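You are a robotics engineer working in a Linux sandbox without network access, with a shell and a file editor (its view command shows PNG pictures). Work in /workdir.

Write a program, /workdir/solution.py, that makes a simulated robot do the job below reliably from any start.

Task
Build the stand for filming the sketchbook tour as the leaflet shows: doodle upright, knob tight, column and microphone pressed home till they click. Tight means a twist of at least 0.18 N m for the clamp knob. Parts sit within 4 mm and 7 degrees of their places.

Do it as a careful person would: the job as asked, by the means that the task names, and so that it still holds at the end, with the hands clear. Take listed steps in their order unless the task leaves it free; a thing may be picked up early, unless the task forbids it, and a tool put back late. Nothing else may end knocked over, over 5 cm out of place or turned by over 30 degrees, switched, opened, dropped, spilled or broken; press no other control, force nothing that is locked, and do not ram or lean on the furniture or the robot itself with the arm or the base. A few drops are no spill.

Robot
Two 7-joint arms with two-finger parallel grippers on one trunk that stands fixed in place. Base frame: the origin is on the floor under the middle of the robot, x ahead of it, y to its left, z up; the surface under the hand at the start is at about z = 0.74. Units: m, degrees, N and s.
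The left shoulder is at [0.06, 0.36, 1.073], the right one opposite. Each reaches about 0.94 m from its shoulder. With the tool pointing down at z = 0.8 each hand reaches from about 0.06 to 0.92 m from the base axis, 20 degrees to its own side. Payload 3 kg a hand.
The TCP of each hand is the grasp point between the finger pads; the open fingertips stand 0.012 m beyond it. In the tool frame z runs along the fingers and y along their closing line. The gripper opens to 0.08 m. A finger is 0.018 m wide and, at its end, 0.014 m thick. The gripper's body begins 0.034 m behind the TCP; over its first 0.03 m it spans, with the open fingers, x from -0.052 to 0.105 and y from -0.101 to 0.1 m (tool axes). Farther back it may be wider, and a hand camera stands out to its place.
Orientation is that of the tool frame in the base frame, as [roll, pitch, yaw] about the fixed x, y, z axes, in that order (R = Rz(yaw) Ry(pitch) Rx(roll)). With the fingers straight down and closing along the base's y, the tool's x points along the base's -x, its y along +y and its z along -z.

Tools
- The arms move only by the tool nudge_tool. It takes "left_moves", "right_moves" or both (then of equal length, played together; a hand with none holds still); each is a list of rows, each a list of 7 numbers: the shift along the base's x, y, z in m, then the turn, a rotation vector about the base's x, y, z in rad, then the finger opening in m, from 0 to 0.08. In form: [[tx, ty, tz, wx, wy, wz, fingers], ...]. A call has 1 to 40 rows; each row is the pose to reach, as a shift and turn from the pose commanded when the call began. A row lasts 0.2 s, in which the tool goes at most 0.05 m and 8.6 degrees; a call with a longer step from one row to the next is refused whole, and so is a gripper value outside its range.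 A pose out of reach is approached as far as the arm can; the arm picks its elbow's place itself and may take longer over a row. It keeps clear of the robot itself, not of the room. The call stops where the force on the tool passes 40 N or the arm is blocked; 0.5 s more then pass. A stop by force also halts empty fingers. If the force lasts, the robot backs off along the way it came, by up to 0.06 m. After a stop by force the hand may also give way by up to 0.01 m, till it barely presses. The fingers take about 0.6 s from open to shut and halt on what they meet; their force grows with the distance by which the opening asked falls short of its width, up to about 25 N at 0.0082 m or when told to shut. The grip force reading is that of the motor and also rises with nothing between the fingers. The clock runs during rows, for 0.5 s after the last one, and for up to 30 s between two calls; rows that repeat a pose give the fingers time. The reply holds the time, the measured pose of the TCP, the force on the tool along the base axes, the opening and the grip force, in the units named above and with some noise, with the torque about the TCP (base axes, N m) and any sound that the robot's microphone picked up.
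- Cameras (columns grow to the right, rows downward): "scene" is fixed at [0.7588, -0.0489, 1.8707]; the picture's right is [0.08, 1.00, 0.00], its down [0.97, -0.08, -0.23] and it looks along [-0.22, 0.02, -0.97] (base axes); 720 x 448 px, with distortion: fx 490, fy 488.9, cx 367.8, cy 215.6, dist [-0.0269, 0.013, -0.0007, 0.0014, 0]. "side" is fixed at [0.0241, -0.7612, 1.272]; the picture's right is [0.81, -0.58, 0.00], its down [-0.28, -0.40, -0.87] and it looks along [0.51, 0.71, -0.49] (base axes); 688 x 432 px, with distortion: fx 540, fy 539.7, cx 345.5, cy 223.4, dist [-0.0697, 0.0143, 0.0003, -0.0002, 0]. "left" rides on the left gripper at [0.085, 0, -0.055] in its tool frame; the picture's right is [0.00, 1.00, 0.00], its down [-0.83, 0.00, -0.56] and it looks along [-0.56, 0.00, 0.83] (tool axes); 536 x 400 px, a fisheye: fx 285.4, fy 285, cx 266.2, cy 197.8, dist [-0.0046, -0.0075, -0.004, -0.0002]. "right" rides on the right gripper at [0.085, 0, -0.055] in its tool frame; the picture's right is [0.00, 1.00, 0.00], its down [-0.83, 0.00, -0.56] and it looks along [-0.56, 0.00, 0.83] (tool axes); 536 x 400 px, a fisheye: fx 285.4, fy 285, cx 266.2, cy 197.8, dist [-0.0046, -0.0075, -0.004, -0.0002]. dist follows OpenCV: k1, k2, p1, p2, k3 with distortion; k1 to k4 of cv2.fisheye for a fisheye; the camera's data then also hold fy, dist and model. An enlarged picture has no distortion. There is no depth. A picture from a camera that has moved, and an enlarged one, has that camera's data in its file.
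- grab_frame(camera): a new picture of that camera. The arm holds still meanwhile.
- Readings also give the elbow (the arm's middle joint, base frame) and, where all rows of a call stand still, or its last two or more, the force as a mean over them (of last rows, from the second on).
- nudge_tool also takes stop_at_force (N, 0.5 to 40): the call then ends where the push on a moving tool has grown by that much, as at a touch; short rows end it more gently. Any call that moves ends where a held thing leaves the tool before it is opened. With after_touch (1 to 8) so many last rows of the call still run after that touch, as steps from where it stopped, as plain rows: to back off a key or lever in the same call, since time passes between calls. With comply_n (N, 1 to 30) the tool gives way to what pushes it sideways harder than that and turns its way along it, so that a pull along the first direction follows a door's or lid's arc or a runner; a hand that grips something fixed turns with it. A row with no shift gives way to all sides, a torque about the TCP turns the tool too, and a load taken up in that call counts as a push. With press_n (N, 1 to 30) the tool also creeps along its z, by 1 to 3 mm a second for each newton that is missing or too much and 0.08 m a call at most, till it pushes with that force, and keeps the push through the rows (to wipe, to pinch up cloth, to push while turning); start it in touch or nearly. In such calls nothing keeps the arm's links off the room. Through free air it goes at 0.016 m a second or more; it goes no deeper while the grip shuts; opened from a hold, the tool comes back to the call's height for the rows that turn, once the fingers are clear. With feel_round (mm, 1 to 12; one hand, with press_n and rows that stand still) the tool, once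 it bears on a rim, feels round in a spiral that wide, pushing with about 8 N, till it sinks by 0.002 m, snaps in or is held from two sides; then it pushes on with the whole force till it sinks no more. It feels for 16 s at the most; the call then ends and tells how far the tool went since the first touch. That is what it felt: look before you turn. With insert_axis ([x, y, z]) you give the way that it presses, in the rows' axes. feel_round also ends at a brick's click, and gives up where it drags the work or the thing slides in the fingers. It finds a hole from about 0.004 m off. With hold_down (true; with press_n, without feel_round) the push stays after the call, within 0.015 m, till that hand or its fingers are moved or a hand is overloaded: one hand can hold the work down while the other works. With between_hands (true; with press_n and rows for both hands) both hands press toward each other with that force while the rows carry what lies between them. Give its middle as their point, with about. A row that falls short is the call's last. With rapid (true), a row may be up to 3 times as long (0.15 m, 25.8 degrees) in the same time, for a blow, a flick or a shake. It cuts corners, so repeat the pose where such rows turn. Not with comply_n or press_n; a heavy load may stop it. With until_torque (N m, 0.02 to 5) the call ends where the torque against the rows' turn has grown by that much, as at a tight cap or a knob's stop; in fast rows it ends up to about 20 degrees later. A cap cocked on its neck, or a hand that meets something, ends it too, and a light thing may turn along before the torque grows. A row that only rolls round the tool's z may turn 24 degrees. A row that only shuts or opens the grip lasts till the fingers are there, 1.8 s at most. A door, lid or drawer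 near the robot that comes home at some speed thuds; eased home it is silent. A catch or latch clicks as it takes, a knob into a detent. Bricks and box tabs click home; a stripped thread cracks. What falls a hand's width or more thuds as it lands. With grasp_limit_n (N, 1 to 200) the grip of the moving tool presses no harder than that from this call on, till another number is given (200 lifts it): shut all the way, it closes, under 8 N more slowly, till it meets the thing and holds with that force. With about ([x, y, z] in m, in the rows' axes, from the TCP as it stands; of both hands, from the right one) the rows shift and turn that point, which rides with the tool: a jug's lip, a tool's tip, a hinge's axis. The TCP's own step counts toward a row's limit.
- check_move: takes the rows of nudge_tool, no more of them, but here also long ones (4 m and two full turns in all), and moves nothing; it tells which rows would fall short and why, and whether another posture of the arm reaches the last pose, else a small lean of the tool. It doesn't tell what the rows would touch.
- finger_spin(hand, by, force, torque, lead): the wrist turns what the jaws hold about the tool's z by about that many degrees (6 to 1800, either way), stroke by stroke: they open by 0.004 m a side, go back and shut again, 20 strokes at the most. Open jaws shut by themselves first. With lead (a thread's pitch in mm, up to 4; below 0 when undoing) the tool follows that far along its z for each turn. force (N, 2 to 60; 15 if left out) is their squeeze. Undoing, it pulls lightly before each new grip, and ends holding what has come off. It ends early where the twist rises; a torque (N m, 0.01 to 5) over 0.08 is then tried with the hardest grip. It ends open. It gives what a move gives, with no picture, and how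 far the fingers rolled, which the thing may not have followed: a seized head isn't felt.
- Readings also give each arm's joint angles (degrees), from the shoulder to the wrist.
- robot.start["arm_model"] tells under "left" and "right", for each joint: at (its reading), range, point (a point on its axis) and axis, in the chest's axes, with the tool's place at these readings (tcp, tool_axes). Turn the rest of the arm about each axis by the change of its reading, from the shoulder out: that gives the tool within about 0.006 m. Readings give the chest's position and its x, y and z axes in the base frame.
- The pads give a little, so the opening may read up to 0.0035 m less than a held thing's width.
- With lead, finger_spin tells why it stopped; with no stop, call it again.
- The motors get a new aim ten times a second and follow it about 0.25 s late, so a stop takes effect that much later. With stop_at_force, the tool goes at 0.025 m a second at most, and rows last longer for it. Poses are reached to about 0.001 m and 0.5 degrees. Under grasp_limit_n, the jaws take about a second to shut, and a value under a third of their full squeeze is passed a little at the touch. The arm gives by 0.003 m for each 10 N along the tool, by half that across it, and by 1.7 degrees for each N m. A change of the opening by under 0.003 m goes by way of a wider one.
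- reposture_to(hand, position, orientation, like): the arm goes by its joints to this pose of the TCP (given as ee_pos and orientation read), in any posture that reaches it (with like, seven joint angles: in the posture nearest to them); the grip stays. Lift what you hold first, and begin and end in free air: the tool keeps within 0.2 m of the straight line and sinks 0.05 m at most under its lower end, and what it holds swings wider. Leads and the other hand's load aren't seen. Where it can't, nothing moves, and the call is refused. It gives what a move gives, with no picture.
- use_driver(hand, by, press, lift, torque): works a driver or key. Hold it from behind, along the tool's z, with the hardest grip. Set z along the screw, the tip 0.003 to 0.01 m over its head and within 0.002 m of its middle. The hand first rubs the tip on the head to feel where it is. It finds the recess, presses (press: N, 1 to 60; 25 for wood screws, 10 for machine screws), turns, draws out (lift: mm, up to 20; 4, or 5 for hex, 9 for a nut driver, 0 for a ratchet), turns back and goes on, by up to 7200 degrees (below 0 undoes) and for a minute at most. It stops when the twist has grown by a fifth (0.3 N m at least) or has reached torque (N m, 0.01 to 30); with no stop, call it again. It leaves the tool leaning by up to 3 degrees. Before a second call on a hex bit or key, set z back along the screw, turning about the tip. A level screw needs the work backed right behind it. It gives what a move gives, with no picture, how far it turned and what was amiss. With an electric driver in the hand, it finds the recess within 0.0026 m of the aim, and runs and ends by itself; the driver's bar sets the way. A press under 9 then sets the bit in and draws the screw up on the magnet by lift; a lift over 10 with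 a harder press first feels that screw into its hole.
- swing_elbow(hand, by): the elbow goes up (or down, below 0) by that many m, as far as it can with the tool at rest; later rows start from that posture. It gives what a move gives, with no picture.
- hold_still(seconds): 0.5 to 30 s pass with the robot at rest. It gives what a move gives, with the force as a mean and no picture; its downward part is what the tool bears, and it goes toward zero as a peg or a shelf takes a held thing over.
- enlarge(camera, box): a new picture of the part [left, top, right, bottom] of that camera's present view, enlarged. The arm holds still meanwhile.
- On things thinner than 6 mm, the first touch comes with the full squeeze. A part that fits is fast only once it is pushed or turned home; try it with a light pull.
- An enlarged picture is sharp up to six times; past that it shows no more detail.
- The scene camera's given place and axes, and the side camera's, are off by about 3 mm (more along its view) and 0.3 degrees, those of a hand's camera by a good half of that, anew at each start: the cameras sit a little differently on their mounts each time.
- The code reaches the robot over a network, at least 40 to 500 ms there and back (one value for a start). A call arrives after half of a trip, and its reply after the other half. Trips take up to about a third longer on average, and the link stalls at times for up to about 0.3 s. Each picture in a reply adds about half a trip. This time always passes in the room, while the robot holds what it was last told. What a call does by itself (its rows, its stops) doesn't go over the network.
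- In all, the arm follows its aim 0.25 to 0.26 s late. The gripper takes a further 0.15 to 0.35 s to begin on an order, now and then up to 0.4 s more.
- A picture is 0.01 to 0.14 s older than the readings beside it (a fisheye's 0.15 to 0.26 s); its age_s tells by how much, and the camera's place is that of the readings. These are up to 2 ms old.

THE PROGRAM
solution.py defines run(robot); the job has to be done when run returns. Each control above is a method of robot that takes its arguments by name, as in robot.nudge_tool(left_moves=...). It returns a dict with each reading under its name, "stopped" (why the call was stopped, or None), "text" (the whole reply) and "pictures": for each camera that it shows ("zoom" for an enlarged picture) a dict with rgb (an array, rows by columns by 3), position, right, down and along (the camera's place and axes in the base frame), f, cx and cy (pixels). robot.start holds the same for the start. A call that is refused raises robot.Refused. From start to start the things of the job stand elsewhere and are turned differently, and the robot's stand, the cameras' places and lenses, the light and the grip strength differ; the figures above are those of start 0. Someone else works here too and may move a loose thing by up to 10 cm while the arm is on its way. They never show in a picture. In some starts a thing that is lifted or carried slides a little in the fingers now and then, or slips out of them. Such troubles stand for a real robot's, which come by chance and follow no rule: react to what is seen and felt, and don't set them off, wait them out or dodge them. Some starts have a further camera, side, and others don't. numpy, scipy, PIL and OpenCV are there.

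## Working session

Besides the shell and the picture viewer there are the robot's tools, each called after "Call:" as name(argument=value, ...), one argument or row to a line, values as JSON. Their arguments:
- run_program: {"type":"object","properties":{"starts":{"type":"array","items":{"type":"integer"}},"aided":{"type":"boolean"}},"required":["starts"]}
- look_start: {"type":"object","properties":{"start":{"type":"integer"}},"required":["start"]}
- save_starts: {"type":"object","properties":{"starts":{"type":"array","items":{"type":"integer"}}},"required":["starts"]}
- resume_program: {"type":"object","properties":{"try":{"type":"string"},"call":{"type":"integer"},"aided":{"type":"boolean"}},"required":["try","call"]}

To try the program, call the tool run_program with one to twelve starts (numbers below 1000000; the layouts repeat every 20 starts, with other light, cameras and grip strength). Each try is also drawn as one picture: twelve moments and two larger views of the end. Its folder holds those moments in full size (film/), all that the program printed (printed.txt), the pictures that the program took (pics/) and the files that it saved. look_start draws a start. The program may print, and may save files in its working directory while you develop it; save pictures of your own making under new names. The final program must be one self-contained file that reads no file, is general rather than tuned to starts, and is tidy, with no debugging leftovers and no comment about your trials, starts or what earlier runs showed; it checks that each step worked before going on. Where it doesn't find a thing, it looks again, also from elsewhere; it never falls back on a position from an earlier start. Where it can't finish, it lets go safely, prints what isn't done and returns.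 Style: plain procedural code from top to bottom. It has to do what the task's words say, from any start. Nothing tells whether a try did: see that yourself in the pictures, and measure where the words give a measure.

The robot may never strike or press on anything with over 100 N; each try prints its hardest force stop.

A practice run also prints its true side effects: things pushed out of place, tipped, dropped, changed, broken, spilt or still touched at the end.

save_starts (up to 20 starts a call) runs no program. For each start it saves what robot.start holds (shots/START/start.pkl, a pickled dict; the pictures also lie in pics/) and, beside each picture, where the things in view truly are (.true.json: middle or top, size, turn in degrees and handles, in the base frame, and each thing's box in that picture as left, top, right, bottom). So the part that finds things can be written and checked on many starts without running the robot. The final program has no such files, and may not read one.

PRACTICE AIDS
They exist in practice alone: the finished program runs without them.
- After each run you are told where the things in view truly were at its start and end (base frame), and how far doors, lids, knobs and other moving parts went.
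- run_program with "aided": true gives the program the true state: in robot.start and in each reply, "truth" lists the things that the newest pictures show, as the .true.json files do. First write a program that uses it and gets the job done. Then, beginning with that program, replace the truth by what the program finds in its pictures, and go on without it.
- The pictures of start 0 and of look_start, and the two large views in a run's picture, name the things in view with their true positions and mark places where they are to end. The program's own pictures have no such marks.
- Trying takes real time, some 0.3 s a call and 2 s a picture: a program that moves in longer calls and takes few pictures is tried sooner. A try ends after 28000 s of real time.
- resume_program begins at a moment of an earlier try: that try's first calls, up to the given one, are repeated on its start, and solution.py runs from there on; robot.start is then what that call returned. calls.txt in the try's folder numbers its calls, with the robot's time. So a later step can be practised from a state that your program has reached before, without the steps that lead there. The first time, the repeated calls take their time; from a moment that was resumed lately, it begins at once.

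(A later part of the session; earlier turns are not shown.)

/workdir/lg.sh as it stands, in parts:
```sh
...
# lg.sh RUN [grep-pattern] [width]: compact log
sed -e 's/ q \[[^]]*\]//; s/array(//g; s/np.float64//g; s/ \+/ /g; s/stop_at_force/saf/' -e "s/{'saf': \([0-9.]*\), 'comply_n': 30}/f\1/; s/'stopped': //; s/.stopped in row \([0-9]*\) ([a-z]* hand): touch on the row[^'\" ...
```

```bash
cd /workdir; n=$(grep -n SETBACK runs/022_start66/log.txt | head -1 | cut -d: -f1); sed -n "$((n-32)),$((n+14))p" runs/022_start66/log.txt | sed 's/array(//g; s/np.float64//g' | grep -v '^fit take_stock' | cut -c1-330
```

```text
===== long spacer at call 154 cpu 76
plan long spacer ('left', 'stand', 'cost 7.5', 'tcp', [-5.7, -0. , 60.7]), 'pick', [-129.,   32.,  -27.]), 'place', [-180.,    0.,  -45.]), 'fall', (0.0)) 0.3s
  #156 t282.2 nudge l 22  [ 359.  -198.   885.4 -128.9   32.2  -27.1] F [0.0, 0.6, -0.8] o 0.0797 q [ 37  54  49  85 -66  98 -29] {'stops so far': '1, the hardest at 40 N'}
fit recognise long spacer v [157] x4 score 0.72 moved [ 0.08  2.17 -1.18] [ 0.15 -0.02  0.12] err [-1.1  1.   0.4] 0.2s
fit recognise long spacer v [157] x4 score 0.60 moved [-0.6   0.95 -0.98] [ 0.44 -0.05  1.13] err [-1.8 -0.2  0.6] 0.2s
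plan long spacer ('left', 'stand', 'cost 7.8', 'tcp', [-5.7, -0. , 60.7]), 'pick', [-129.,   35.,  -28.]), 'place', [-180.,    0.,  -45.]), 'fall', (0.0)) 0.1s
  check: left hand would fall short: row 4, 5 (row 4: the arm would meet the other arm; short by 0.005 m and 0.0 degrees; no clear posture reaches the last pose from here; it does with the tool turned by [7.0,
  check: left hand would fall short: row 4, 5, 6, 7 (row 4: the arm would meet the other arm; short by 0.016 m and 1.0 degrees; no clear posture reaches the last pose from here; it does with the tool turned by
  check: left hand would fall short: row 7, 8, 9, 10, 11, 12 (row 7: the arm would meet the other arm; short by 0.016 m and 1.0 degrees; no clear posture reaches the last pose from here; it does with the tool 
  check: left hand would fall short: row 12 (row 12: the arm would meet the other arm; short by 0.006 m and 0.0 degrees; no clear posture reaches the last pose from here; it does with the tool turned by [7.0, 
  check: left hand would fall short: row 9, 10, 11, 12, 13, 14, 15 (row 9: the arm would meet the other arm; short by 0.004 m and 0.0 degrees; no clear posture reaches the last pose from here; it does with the
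  check: left hand would fall short: row 14, 15 (row 14: the arm would meet the other arm; short by 0.004 m and 0.0 degrees; no clear posture reaches the last pose from here; it does with the tool turned by [7
  check: left hand would fall short: row 8, 9, 10, 11 (row 8: the arm would meet the other arm; short by 0.007 m and 0.0 degrees; no clear posture reaches the last pose from here; it does with the tool turned 
  check: left hand would fall short: row 11 (row 11: the arm would meet the other arm; short by 0.022 m and 6.0 degrees; no clear posture reaches the last pose from here; it does with the tool turned by [7.0, 
  check: left hand would fall short: row 10 (row 10: the arm would meet the other arm; short by 0.004 m and 0.0 degrees; no clear posture reaches the last pose from here; it does with the tool turned by [7.0, 
  check: left hand would fall short: row 15, 16, 17 (row 15: the arm would meet the other arm; short by 0.007 m and 0.0 degrees; no clear posture reaches the last pose from here; it does with the tool turned b
  check: left hand would fall short: row 11 (row 11: the arm would meet the other arm; short by 0.006 m and 0.0 degrees; no clear posture reaches the last pose from here; it does with the tool turned by [7.0, 
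  check: left hand would fall short: row 12, 13, 14 (row 12: the arm would meet the other arm; short by 0.038 m and 0.0 degrees; no clear posture reaches the last pose from here; it does with the tool turned b
  #171 t314.7 nudge l 35 {'stop_at_force': 10} [ 451.1  250.2 1119.5  -45.3    0.     0.3] F [-0.6, 0.4, 0.2] o 0.0394 q [-83  66 123 134 -50  95  14] {'stops so far': '1, the hardest at 40 N'}
  #172 t319.3 repos l 0 {'position': [0.45, 0.25, 1.12], 'orientation': [180.0, 0.0, 135.0], 'like': [15.74702614306955, -27.02720315729915, -0.00134401034289355, 138.70093901792708, -0.004031377842472986, 68.33335614230377, -29.255475987851405]} [ 450.1  250.1 1120.   -44.9    0.1   -0.1] F [-1.0, 0.0, 0.4] o 0.0394 q [ 15 -27 
  check: left hand would fall short: row 13 (row 13: the arm would meet the other arm; short by 0.012 m and 2.0 degrees; no clear posture reaches the last pose from here; it does with the tool turned by [7.0, 
  check: left hand would fall short: row 16, 17, 18 (row 16: the arm would meet the other arm; short by 0.039 m and 0.0 degrees; no clear posture reaches the last pose from here; it does with the tool turned b
  check: left hand would fall short: row 13, 14 (row 13: the arm would meet the other arm; short by 0.059 m and 0.0 degrees; no clear posture reaches the last pose from here; it does with the tool turned by [7
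  check: left hand would fall short: row 17, 18, 19 (row 17: the arm would meet the other arm; short by 0.014 m and 0.0 degrees; no clear posture reaches the last pose from here; it does with the tool turned b
  check: left hand would fall short: row 14, 15 (row 14: the arm would meet the other arm; short by 0.058 m and 0.0 degrees; no clear posture reaches the last pose from here; it does with the tool turned by [7
  check: left hand would fall short: row 13, 14 (row 13: the arm would meet the other arm; short by 0.036 m and 0.0 degrees; no clear posture reaches the last pose from here; it does with the tool turned by [7
  check: left hand would fall short: row 15, 16 (row 15: the arm would meet the other arm; short by 0.057 m and 0.0 degrees; no clear posture reaches the last pose from here; it does with the tool turned by [7
  check: left hand would fall short: row 16 (row 16: the arm would meet the other arm; short by 0.058 m and 7.0 degrees; no clear posture reaches the last pose from here; it does with the tool turned by [7.0, 
  check: left hand would fall short: row 17, 18 (row 17: the arm would meet the other arm; short by 0.023 m and 0.0 degrees; no clear posture reaches the last pose from here; it does with the tool turned by [7
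  check: left hand would fall short: row 14, 15 (row 14: the arm would meet the other arm; short by 0.038 m and 0.0 degrees; no clear posture reaches the last pose from here; it does with the tool turned by [7
  check: left hand would fall short: row 18, 19 (row 18: the arm would meet the other arm; short by 0.031 m and 0.0 degrees; no clear posture reaches the last pose from here; it does with the tool turned by [7
  check: left hand would fall short: row 18, 19 (row 18: the arm would meet the other arm; short by 0.058 m and 0.0 degrees; no clear posture reaches the last pose from here; it does with the tool turned by [7
SETBACK there is no clear way for the left arm
  #186 t325.6 nudge l 13  [ 269.6  619.4 1099.5   29.7   -0.1   -0.2] F [0.6, -0.9, -0.7] o 0.0394 q [-25 -44 -22 151 -16  71  -7] {'stops so far': '1, the hardest at 40 N'}
  #197 t334.3 nudge r 23  [341.1 -93.7 857.3  49.8  -0.1  -0. ] F [-0.3, 0.2, 1.0] o 0.0801 q [-10  -1  54 159   2  22  -8] {'stops so far': '1, the hardest at 40 N'}
  #200 t338.8 nudge r 17  [340.  -77.4 854.9 -50.1  -0.3  -0.3] F [0.0, -0.2, 0.6] o 0.0801 q [ -6   2  50 157  -5  22  99] {'stops so far': '1, the hardest at 40 N'}
fit recognise long spacer v [198, 201] x4 score 0.84 moved [ 1.37 -0.82 -0.07] [-0.06  0.11 -1.36] err [0.3 0.2 0.3] 0.3s
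plan long spacer ('right', 'stand', 'cost 7.6', 'tcp', [-5.7, -0. , 60.7]), 'pick', [140., -29., -34.]), 'place', [180.,   0., -45.]), 'fall', (0.0)) 0.2s
  #203 t345.9 nudge r 27  [338.6  11.8 875.5 110.1 -24.9 -28.8] F [-0.4, -0.6, -0.3] o 0.0801 q [  9  23  56 134 -62  68  -1] {'stops so far': '1, the hardest at 40 N'}
  #204 t348.0 nudge r 7  [338.3  30.  878.  139.5 -29.4 -34.2] F [-0.3, -1.0, 0.4] o 0.0801 q [ 14  29  56 128 -67  79 -27] {'stops so far': '1, the hardest at 40 N'}
```

```bash
cd /workdir; n=$(grep -n SETBACK runs/022_start63/log.txt | head -1 | cut -d: -f1); sed -n "$((n-14)),$((n+3))p" runs/022_start63/log.txt | sed 's/array(//g; s/np.float64//g' | cut -c1-260;  grep -h "^fit.*ring light" runs/022_start63/log.txt | sed -n 1,12p | cut -c1-150
```

```text
  #218 t444.3 repos r 0 {'position': [0.27, -0.62, 1.1], 'orientation': [-179.99999999999997, 0.0, 150.0], 'like': [-51.069041937008826, -40.409139014297224, -0.0005059374056667695, 151.3233841797548, 0.012472771919125703, 69.07995123218946, -21.06304576982566
  #220 t450.2 nudge l 24  [ 515.9  430.2  877.8 -128.7   -5.3    5.2] F [-0.3, 1.2, 0.7] o 0.08 q [ -10    8    0  141    7   38 -144] 
  #221 t451.6 nudge l 3  [ 525.1  421.3  871.2 -134.8   -5.8    5.1] F [-0.4, 0.5, 0.3] o 0.08 q [ -10    9    1  139    8   38 -150] 
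fit recognise ring light v [222] x4 score 0.66 moved [ 1.56  0.72 -0.33] [ 0.09 -0.01  0.22] err [1.5 1.6 1. ] 0.3s
fit recognise ring light v [222] x4 score 0.66 moved [ 1.54  0.73 -0.33] [ 0.31 -0.03  0.24] err [1.5 1.6 1. ] 0.4s
fit refresh_neighbours left board v [222] x1 score 0.74 moved [ 1.84  0.41 -0.18] [ 0.08 -0.03 -0.05] err  0.1s
plan ring light ('left', 'stand', 'cost 5.0', 'tcp', [-69.7, -29.1,  13.8]), 'pick', [-135.,   -5.,    5.]), 'place', [-135.,   -5.,    5.]), 'fall', (0.0)) 0.1s
  #224 t454.9 nudge l 5  [ 581.6  363.   834.1 -134.7   -5.3    5.3] F [-0.2, -0.1, -0.5] o 0.0301 q [  -7   21    5  129    6   36 -141] 
fit recognise ring light v [222, 225] x4 score 0.65 moved [-0.03  0.11  0.15] [ 0.16 -0.02 -0.01] err [1.5 1.7 1.1] 0.6s
fit recognise ring light v [222, 225] x4 score 0.65 moved [-0.03  0.12  0.18] [ 0.09 -0.01 -0.  ] err [1.5 1.7 1.2] 0.6s
plan ring light ('left', 'stand', 'cost 4.9', 'tcp', [-69.7, -29.1,  13.8]), 'pick', [-135.,   -5.,    5.]), 'place', [-135.,   -5.,    5.]), 'fall', (0.0)) 0.1s
  #226 t458.0 nudge l 3  [ 581.5  363.3  834.2 -134.7   -5.3    5.3] F [-0.1, -0.5, -0.6] o 0.0301 q [  -7   21    5  129    6   36 -141] 
  #227 t460.3 nudge l 8 {'stop_at_force': 6, 'comply_n': 30} [ 578.1  360.2  810.4 -134.6   -5.3    5.3] F [1.0, -0.2, -0.1] o 0.0301 q [  -6   24    5  129    5   33 -141] 
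  #228 t463.6 nudge l 14 {'stop_at_force': 6, 'comply_n': 30} [ 574.   356.   770.1 -134.7   -5.4    5.2] F [-0.1, 0.2, 0.5] o 0.0303 q [  -7   29    6  129    5   27 -141] {'stopped': "stopped in row 13 (left hand): touch on the row's line, as far along as th
SETBACK the fingers met something on their way to the ring light
  #229 t467.5 nudge l 16 {'stop_at_force': 8, 'comply_n': 30} [ 579.3  361.4  828.8 -134.7   -5.3    5.2] F [0.7, 0.2, 0.7] o 0.03 q [  -8   21    6  130    5   35 -140] 
  #231 t474.0 nudge l 27  [ 269.5  618.1 1100.5   29.9   -0.2   -0.1] F [-0.7, -0.3, 0.0] o 0.03 q [-44 -41  -6 151  -4  70 -17] 
fit take_stock ring light v [None] x1 score 0.00 moved [ 1.02 -0.34  0.02] [0.   0.09 0.19] err [21.5 58.3  1.2] 0.0s
fit refresh_neighbours ring light v [54] x1 score 0.83 moved [ 1.33  2.08 -1.53] [-0.03 -1.18 -0.42] err [0.2 1.2 1.1] 0.1s
fit refresh_neighbours ring light v [164] x1 score 0.70 moved [-1.29 -0.36  0.21] [-0.65 -0.51  0.14] err [-0.1  0.9  1.3] 0.1s
fit recognise ring light v [222] x4 score 0.66 moved [ 1.56  0.72 -0.33] [ 0.09 -0.01  0.22] err [1.5 1.6 1. ] 0.3s
fit recognise ring light v [222] x4 score 0.66 moved [ 1.54  0.73 -0.33] [ 0.31 -0.03  0.24] err [1.5 1.6 1. ] 0.4s
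fit recognise ring light v [222, 225] x4 score 0.65 moved [-0.03  0.11  0.15] [ 0.16 -0.02 -0.01] err [1.5 1.7 1.1] 0.6s
fit recognise ring light v [222, 225] x4 score 0.65 moved [-0.03  0.12  0.18] [ 0.09 -0.01 -0.  ] err [1.5 1.7 1.2] 0.6s
fit take_stock ring light v [None] x1 score 0.00 moved [ 1.02 -0.34  0.02] [0.   0.09 0.19] err [21.5 58.3  1.2] 0.0s
fit recognise ring light v [243, 246] x4 score 0.67 moved [ 0.74  1.12 -1.02] [-0.27  0.01 -0.18] err [-0.2  0.5  0.6] 0.8s
fit recognise ring light v [243, 246] x4 score 0.67 moved [ 0.74  1.13 -1.03] [-0.8  -0.89 -0.19] err [-0.2  0.5  0.5] 0.7s
fit recognise ring light v [250] x4 score 0.72 moved [1.05 0.69 0.39] [-0.01  0.09  0.14] err [0.9 1.2 0.9] 0.3s
fit recognise ring light v [250] x4 score 0.72 moved [1.06 0.7  0.4 ] [0.14 0.1  0.12] err [0.9 1.2 0.9] 0.3s
fit recognise ring light v [250, 253] x4 score 0.71 moved [ 0.12 -0.39  0.84] [-0.1  -0.17 -0.04] err [1.  0.8 1.8] 0.6s
```

```bash
cd /workdir; ls; wc -l dev/p*.py dev/dbg.py solution.py; cat mk.sh
```

```text
__pycache__
dev
ed.py
lg.sh
mk.sh
mont.py
pics
runs
shots
solution.py
start0
truth.py
   178 dev/p1_geom.py
   113 dev/p1b_parts.py
   389 dev/p2_see.py
   392 dev/p3_robot.py
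   405 dev/p4_find.py
   329 dev/p5_plan.py
   450 dev/p6_job.py
   111 dev/dbg.py
  2367 solution.py
  4734 total
#!/bin/bash
# mk.sh [final]  builds solution.py
cd /workdir/dev
cat p1_geom.py p1b_parts.py p2_see.py p3_robot.py p4_find.py p5_plan.py p6_job.py > ../solution.py
[ "$1" = final ] || cat dbg.py >> ../solution.py
[ -n "$2" ] && echo "RESUME='$2'" >> ../solution.py
python3 -m py_compile ../solution.py && wc -l ../solution.py
```

```bash
cd /workdir; cat dev/p1_geom.py dev/p1b_parts.py
```

```text
from functools import lru_cache
from itertools import islice, product
from types import SimpleNamespace

import cv2
import numpy as np
from scipy.spatial import ConvexHull, cKDTree
from scipy.spatial.transform import Rotation

MM = 0.001
UP = np.array([0.0, 0.0, 1.0])
AROUND = np.vstack([np.eye(3), -np.eye(3)])


# ---------------------------------------------------------------- poses

def pose(place=(0, 0, 0), turn=(0, 0, 0)):
    """4x4 pose from a place (m) and a rotation vector (degrees)."""
    T = np.eye(4)
    T[:3, :3] = Rotation.from_rotvec(np.radians(turn)).as_matrix()
    T[:3, 3] = place
    return T


def inverse(T):
    out = np.eye(4)
    out[:3, :3] = T[:3, :3].T
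    out[:3, 3] = -T[:3, :3].T @ T[:3, 3]
    return out


def carry(T, points):
    return np.asarray(points) @ T[:3, :3].T + T[:3, 3]


def shifted(T, by):
    out = T.copy()
    out[..., :3, 3] += by
    return out


def levelled(T):
    return pose(T[:3, 3], (0, 0, np.degrees(np.arctan2(T[1, 0], T[0, 0]))))


def turn_between(A, B):
    """Rotation vector (rad, base axes) that takes the orientation of A to that of B."""
    return Rotation.from_matrix(B[:3, :3] @ A[:3, :3].T).as_rotvec()


def degrees_between(A, B):
    return np.degrees(np.linalg.norm(turn_between(A, B)))


def distance(A, B):
    return np.linalg.norm(A[:3, 3] - B[:3, 3])


def nudged(T, step, about):
    """T after a small shift and turn (six numbers) about a point."""
    out = np.eye(4)
    out[:3, :3] = Rotation.from_rotvec(step[3:]).as_matrix()
    out[:3, 3] = about + step[:3] - out[:3, :3] @ about
    return out @ T


def unit(v):
    return v / np.maximum(np.linalg.norm(v, axis=-1, keepdims=True), 1e-12)


# ---------------------------------------------------------------- shapes (sizes in mm)

def solid(colour, levels, x=0.0, y=0.0):
    """A skin over a run of rounded rectangles (half x, half y, corner radius, z), from below, outside first.

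    The colour is one name, or one for each band between two levels."""
    widest = max(level[2] for level in levels)
    steps = 0 if widest == 0 else 2 if widest < 2.2 else 4 if widest < 20 else 10
    rings = []
    for a, b, r, z in levels:
        ring = []
        for corner, (sx, sy) in enumerate([(1, 1), (-1, 1), (-1, -1), (1, -1)]):
            for angle in np.radians(90 * corner + np.linspace(0, 90, steps + 1)):
                ring.append([x + sx * (a - r) + r * np.cos(angle), y + sy * (b - r) + r * np.sin(angle), z])
        rings.append(ring)
    return colour, np.array(rings) * MM


def block(colour, a, b, low, high, x=0.0, y=0.0, r=0.0):
    return solid(colour, [(0, 0, 0, low), (a, b, r, low), (a, b, r, high), (0, 0, 0, high)], x, y)


def turned(colour, profile, x=0.0, y=0.0):
    return solid(colour, [(r, r, r, z) for r, z in profile], x, y)


def square(colour, profile, x=0.0, y=0.0):
    return solid(colour, [(a, a, 0, z) for a, z in profile], x, y)


def tapered(colour, levels):
    """A block whose sides may slope, from levels (x, x, y, y, z) listed from below."""
    rings = []
    for xa, xb, ya, yb, z in levels:
        (x0, x1), (y0, y1) = sorted((xa, xb)), sorted((ya, yb))
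        rings.append([[x1, y1, z], [x0, y1, z], [x0, y0, z], [x1, y0, z]])
    rings = np.array(rings) * MM
    ends = np.repeat(rings.mean(1, keepdims=True), 4, 1)
    return colour, np.concatenate([ends[:1], rings, ends[-1:]])


def fluted(colour, profile):
    """A round thing with nine lobes."""
    angles = np.radians(np.arange(0, 360, 40)[:, None] + [-13.3, -8.3, 8.3, 13.3]).ravel()
    outline = np.column_stack([np.cos(angles), np.sin(angles), 0 * angles]) * np.tile([0.917, 1, 1, 0.917], 9)[:, None]
    return colour, np.array([r * outline + z * UP for r, z in profile]) * MM


def pillow(colour, a, b, low, high, r):
    """A block with all its edges rounded."""
    arc = [(r * (1 - np.sin(t)), r * (1 - np.cos(t))) for t in np.radians([0, 22.5, 45, 67.5, 90])]
    lower = [(a - d, b - d, r - d, low + h) for d, h in arc]
    upper = [(a - d, b - d, r - d, high - h) for d, h in arc[::-1]]
    return solid(colour, [(0, 0, 0, low)] + lower + upper + [(0, 0, 0, high)])


def build_model(solids, spacing=1.5):
    """Faces, sample points on edges and sample points on faces of a list of solids."""
    faces, normals, colours = [], [], []
    points, tangents, sides, skin, skin_face = [], [], [], [], []
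    for colour, rings in solids:
        fresh = np.linalg.norm(rings - np.roll(rings, 1, 1), axis=2).max(0) > 1e-7
        rings = rings[:, fresh]
        count, around = rings.shape[:2]
        index = -np.ones((count, around), int)
        for i in range(count - 1):
            for j in range(around):
                k = (j + 1) % around
                quad = np.array([rings[i, j], rings[i, k], rings[i + 1, k], rings[i + 1, j]])
                normal = np.cross(quad[2] - quad[0], quad[3] - quad[1])
                if np.linalg.norm(normal) < 1e-12:
                    continue
                index[i, j] = len(faces)
                amount = int(np.linalg.norm(normal) / 2 / (2 * spacing * MM) ** 2 + len(faces) * 0.618 % 1)
                u, v = ((np.arange(amount)[:, None] + len(faces)) * [0.7549, 0.5698] % 1).T
                w0, w1 = np.linalg.norm(quad[1] - quad[0]), np.linalg.norm(quad[2] - quad[3])
                if abs(w1 - w0) > 1e-6:
                    v = (np.sqrt(w0 ** 2 + v * (w1 ** 2 - w0 ** 2)) - w0) / (w1 - w0)
                skin.extend(np.stack([(1 - u) * (1 - v), u * (1 - v), u * v, (1 - u) * v], 1) @ quad)
                skin_face += [len(faces)] * amount
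                faces.append(quad)
                normals.append(unit(normal))
                colours.append(colour if isinstance(colour, str) else colour[i])
        if np.allclose(rings[0], rings[-1]):
            index[-1] = index[-2]
        for i in range(count - 1):
            for j in range(around):
                across = (rings[i, j], rings[i, (j + 1) % around], index[i, j], index[i - 1, j])
                along = (rings[i, j], rings[i + 1, j], index[i, j], index[i, j - 1])
                for start, end, one, other in (across, along):
                    length = np.linalg.norm(end - start)
                    if one < 0 or other < 0 or length < 1e-5 or normals[one] @ normals[other] > 0.9999:
                        continue
                    amount = max(1, round(length / (spacing * MM)))
                    for t in (np.arange(amount) + 0.5) / amount:
                        points.append(start + t * (end - start))
                        tangents.append((end - start) / amount)
                        sides.append((one, other))
    model = dict(faces=faces, normals=normals, colours=colours, points=points, tangents=tangents,
                 sides=sides, skin=skin, skin_face=skin_face)
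    model = {key: np.array(value) for key, value in model.items()}
    model['crease'] = np.einsum('ij,ij->i', *model['normals'][model['sides'].T]) < 0.85
    corners = model['faces'].reshape(-1, 3)
    model['middle'] = (corners.min(0) + corners.max(0)) / 2
    model['half'] = corners.max(0) - model['middle']
    model['shell'] = np.concatenate([model['skin'], model['points'][::2]])
    model['radius'] = np.linalg.norm(corners - model['middle'], axis=1).max()
    return model


def sleeve(colour, height):
    return square([colour, colour, colour, 'hole'], [(8.7, 0), (13, 0), (13, height), (8.7, height), (8.7, 0)])


def pin(low, high, x, y):
    return turned('steel', [(2.9, low), (2.9, high - 1.5), (1.9, high), (0, high)], x, y)


def brackets(colour, a, b, thick, long, low, high, x=0.0):
    """Four corner angles."""
    out = []
    for sx, sy in [(1, 1), (1, -1), (-1, 1), (-1, -1)]:
        out.append(block(colour, thick / 2, long / 2, low, high, x + sx * (a - thick / 2), sy * (b - long / 2)))
        out.append(block(colour, (long - thick) / 2, thick / 2, low, high,
                         x + sx * (a - (long + thick) / 2), sy * (b - thick / 2)))
    return out


def leaning_sheet(colour, half_width, foot, top, height):
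    _, rings = block(colour, 1.5, half_width, 0, height)
    rings[..., 0] += foot * MM + rings[..., 2] * (top - foot) / height
    return colour, rings


def gripper_model(opening):
    """The fingers and the palm as they hide things from the hand's camera, in the tool frame."""
    half = opening / MM / 2
    levels = [(11.5, 10, 27, -38), (11.5, 10, 27, -23), (9.5, 7, 15.5, -5.1), (9.5, 0, 15.5, -5), (9.5, 0, 15.5, 11.5)]
    fingers = [tapered('black', [(-x, x, side * (half + inner), side * (half + outer), z)
                                 for x, inner, outer, z in levels]) for side in (1, -1)]
    return build_model(fingers + [block('grey', 21, 100, -90, -36)], 20)


# Every part has its origin on its underside, and the axes that it has in the finished stand:
# z up, x from the book toward the column.
BOARD = [block('board', 140, 130, 0, 6), block('board', 140, 2, 6, 10, y=128), block('board', 140, 2, 6, 10, y=-128)]
SOLIDS = {
    'base': [block('black', 100, 100, 0, 13.7, r=2), block('blue', 98, 98, 13.7, 14.3),
             square('black', [(0, 14.3), (19, 14.3), (19, 43.6), (10.3, 43.6), (8.8, 41.2), (8.8, 14.4)], 70.7),
             solid('black', [(35.1, 18.2, 0, 14.3), (35.1, 18.2, 0, 21.6), (34.6, 17.5, 0, 21.6), (32.5, 15.3, 0, 18.5),
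                             (32.5, 15.3, 0, 14.3)], 55.2, -62.1),
             pin(14.3, 22, -30, 51.4), pin(14.3, 22, -30, -51.4)],
    'battery': [pillow('green', 32, 15, 0, 20, 2.7)],
    'rest': [block('wood', 29.1, 59.3, 0, 9, r=4), block('wood', 22.2, 34.9, 9, 17.2),
             *[turned('hole', [(3.7, 9), (3.7, 9.1), (0, 9.1)], 0, y) for y in (51.5, -51.5)],
             *brackets('wood', 29.2, 41.9, 3.8, 12, 9, 20.2)],
    'book': [block('purple', 24.5, 37, 0, 2.2, r=3), block('page', 22.5, 31.1, 2.2, 6.5)],
    'column': [square('steel', [(0, 0), (6.5, 0), (8, 2.6), (8, 26.3), (12.8, 26.3), (12.8, 30.2), (7.6, 30.2),
                                (7.6, 161.3), (5.6, 167.6), (0, 167.6)]),
               turned('steel', [(2.9, 167.6), (2.9, 177), (1.4, 179.3), (0, 179.3)])],
    'long spacer': [sleeve('grey', 60)],
    'ring light': [sleeve('black', 22), block('black', 19, 7.8, 0, 11.3, -32),
                   turned('white', [(34, 2.9), (50.1, 2.9), (50.1, 11.3), (34, 11.3), (34, 2.9)], -99.8)],
    'short spacer': [sleeve('orange', 35)],
    'arm': [sleeve('black', 22), block('black', 31, 10.8, 0, 10, -44), pin(10, 16.8, -48, 0),
            solid('black', [(12.4, 12.4, 12.4, 0), (25, 33.1, 2, 0), (25, 33.1, 2, 4.4), (12.4, 12.4, 12.4, 4.4),
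                            (12.4, 12.4, 12.4, 0)], -100.3),
            *brackets('black', 24.6, 32.6, 2.4, 12.3, 4.4, 10, -100.3)],
    'knob': [turned('red', [(3.3, 6), (3.3, 0), (12, 0), (12, 6)]), fluted('red', [(3.4, 6), (16, 6), (16, 18), (3.4, 18), (3.4, 6)])],
    'microphone': [turned('black', [(0, 0), (8, 0), (8, 20)]),
                   turned('yellow', [(0, 20), (8.6, 20), (10.6, 23), (10.6, 34), (9.7, 37.3), (7.8, 39.6), (4.6, 41.3),
                                     (0, 42)])],
    'camera': [turned('black', [(0, 0), (11.4, 0), (11.4, 10.4)]), pillow('teal', 20.1, 28, 10.4, 36.5, 4.3),
               block('black', 15.1, 22, 36.5, 36.7)],
    'left board': BOARD + [block('board', 16, 5, 6, 15, 110, 45), block('board', 16, 5, 6, 15, 110, -45),
                           block('board', 22, 12, 6, 14, -85, -75),
                           turned('board', [(19, 6), (19, 18), (12, 18), (12, 6)], 19, -70)],
    'right board': BOARD + [block('board', 15, 22, 6, 14, -100.5, -72)],
    'leaflet': [leaning_sheet('paper', 210, -95, 57, 265)],
}

# Ranges of log(red / green), log(blue / green) and log brightness, where the table top has TABLE_COLOUR.
TABLE_COLOUR = np.array([135.0, 138.0, 125.0])
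COLOURS = {
    'black': [(-0.10, 0.10), (-0.15, 0.05), (2.6, 4.2)],
    'blue': [(-0.36, -0.16), (0.02, 0.15), (4.1, 5.2)],
    'board': [(0.04, 0.16), (-0.34, -0.16), (4.5, 5.4)],
    'green': [(-1.20, -0.42), (-0.95, -0.38), (3.3, 4.9)],
    'grey': [(-0.06, 0.05), (-0.11, 0.03), (3.4, 4.85)],
    'hole': [(-0.20, 0.80), (-0.70, 0.05), (2.6, 4.3)],
    'orange': [(0.42, 1.00), (-0.95, -0.33), (3.2, 5.1)],
    'page': [(-0.28, 0.08), (-0.18, 0.14), (4.5, 5.6)],
    'paper': [(-0.04, 0.04), (-0.09, 0.00), (4.9, 5.6)],
    'purple': [(0.08, 0.35), (0.08, 0.50), (3.0, 4.5)],
    'red': [(0.70, 1.60), (-0.22, 0.03), (3.3, 5.0)],
    'steel': [(-0.04, 0.15), (-0.33, 0.03), (4.2, 5.7)],
    'teal': [(-0.90, -0.28), (-0.22, -0.02), (3.4, 4.9)],
    'white': [(-0.03, 0.03), (-0.09, 0.01), (4.9, 5.7)],
    'wood': [(0.11, 0.28), (-0.50, -0.26), (3.9, 5.2)],
    'yellow': [(0.08, 0.38), (-1.70, -0.80), (3.8, 5.3)],
}
SHADES = {'black': -1, 'blue': 1, 'white': 1, 'page': 1}
MODELS = {name: build_model(solids, 3.0 if 'board' in name else 5.0 if name == 'leaflet' else 1.5)
          for name, solids in SOLIDS.items()}
LEAFLET_PROP = build_model([leaning_sheet('paper', 200, 95, 50, 230)], 10.0)
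MODELS['leaflet']['shell'] = np.concatenate([MODELS['leaflet']['shell'], LEAFLET_PROP['shell']])

# Coarse models to search with. Of the leaflet only the lower part may be in the picture.
SKETCHES = {name: [build_model(solids, 1.8 + 60 * MODELS[name]['radius'])] for name, solids in SOLIDS.items()}
SKETCHES['leaflet'].append(build_model([leaning_sheet('paper', 210, -95, -38, 100)], 12.0))

# Turn about z (degrees) after which a thing looks the same; 0 for round ones.
PERIOD = {'base': 360, 'battery': 180, 'rest': 180, 'book': 180, 'column': 90, 'long spacer': 90, 'ring light': 360,
          'short spacer': 90, 'arm': 360, 'knob': 40, 'microphone': 0, 'camera': 180, 'left board': 360,
          'right board': 360, 'leaflet': 360}

# The turns (degrees) in which a part can rest other than upright.
TUMBLES = {'battery': [(90, 0, 0)], 'rest': [(180, 0, 0)], 'book': [(180, 0, 0)], 'column': [(90, 0, 0)],
           'long spacer': [(90, 0, 0)], 'ring light': [(179.9, 0, 6.5)], 'short spacer': [(90, 0, 0)],
           'arm': [(179.8, 0, 8.6)], 'knob': [(90, 0, 0), (180, 0, 0)], 'microphone': [(84, 0, 0)],
           'camera': [(32, 0, 0), (0, 51, 0), (90, 0, 0), (0, 90, 0), (180, 0, 0)]}
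```

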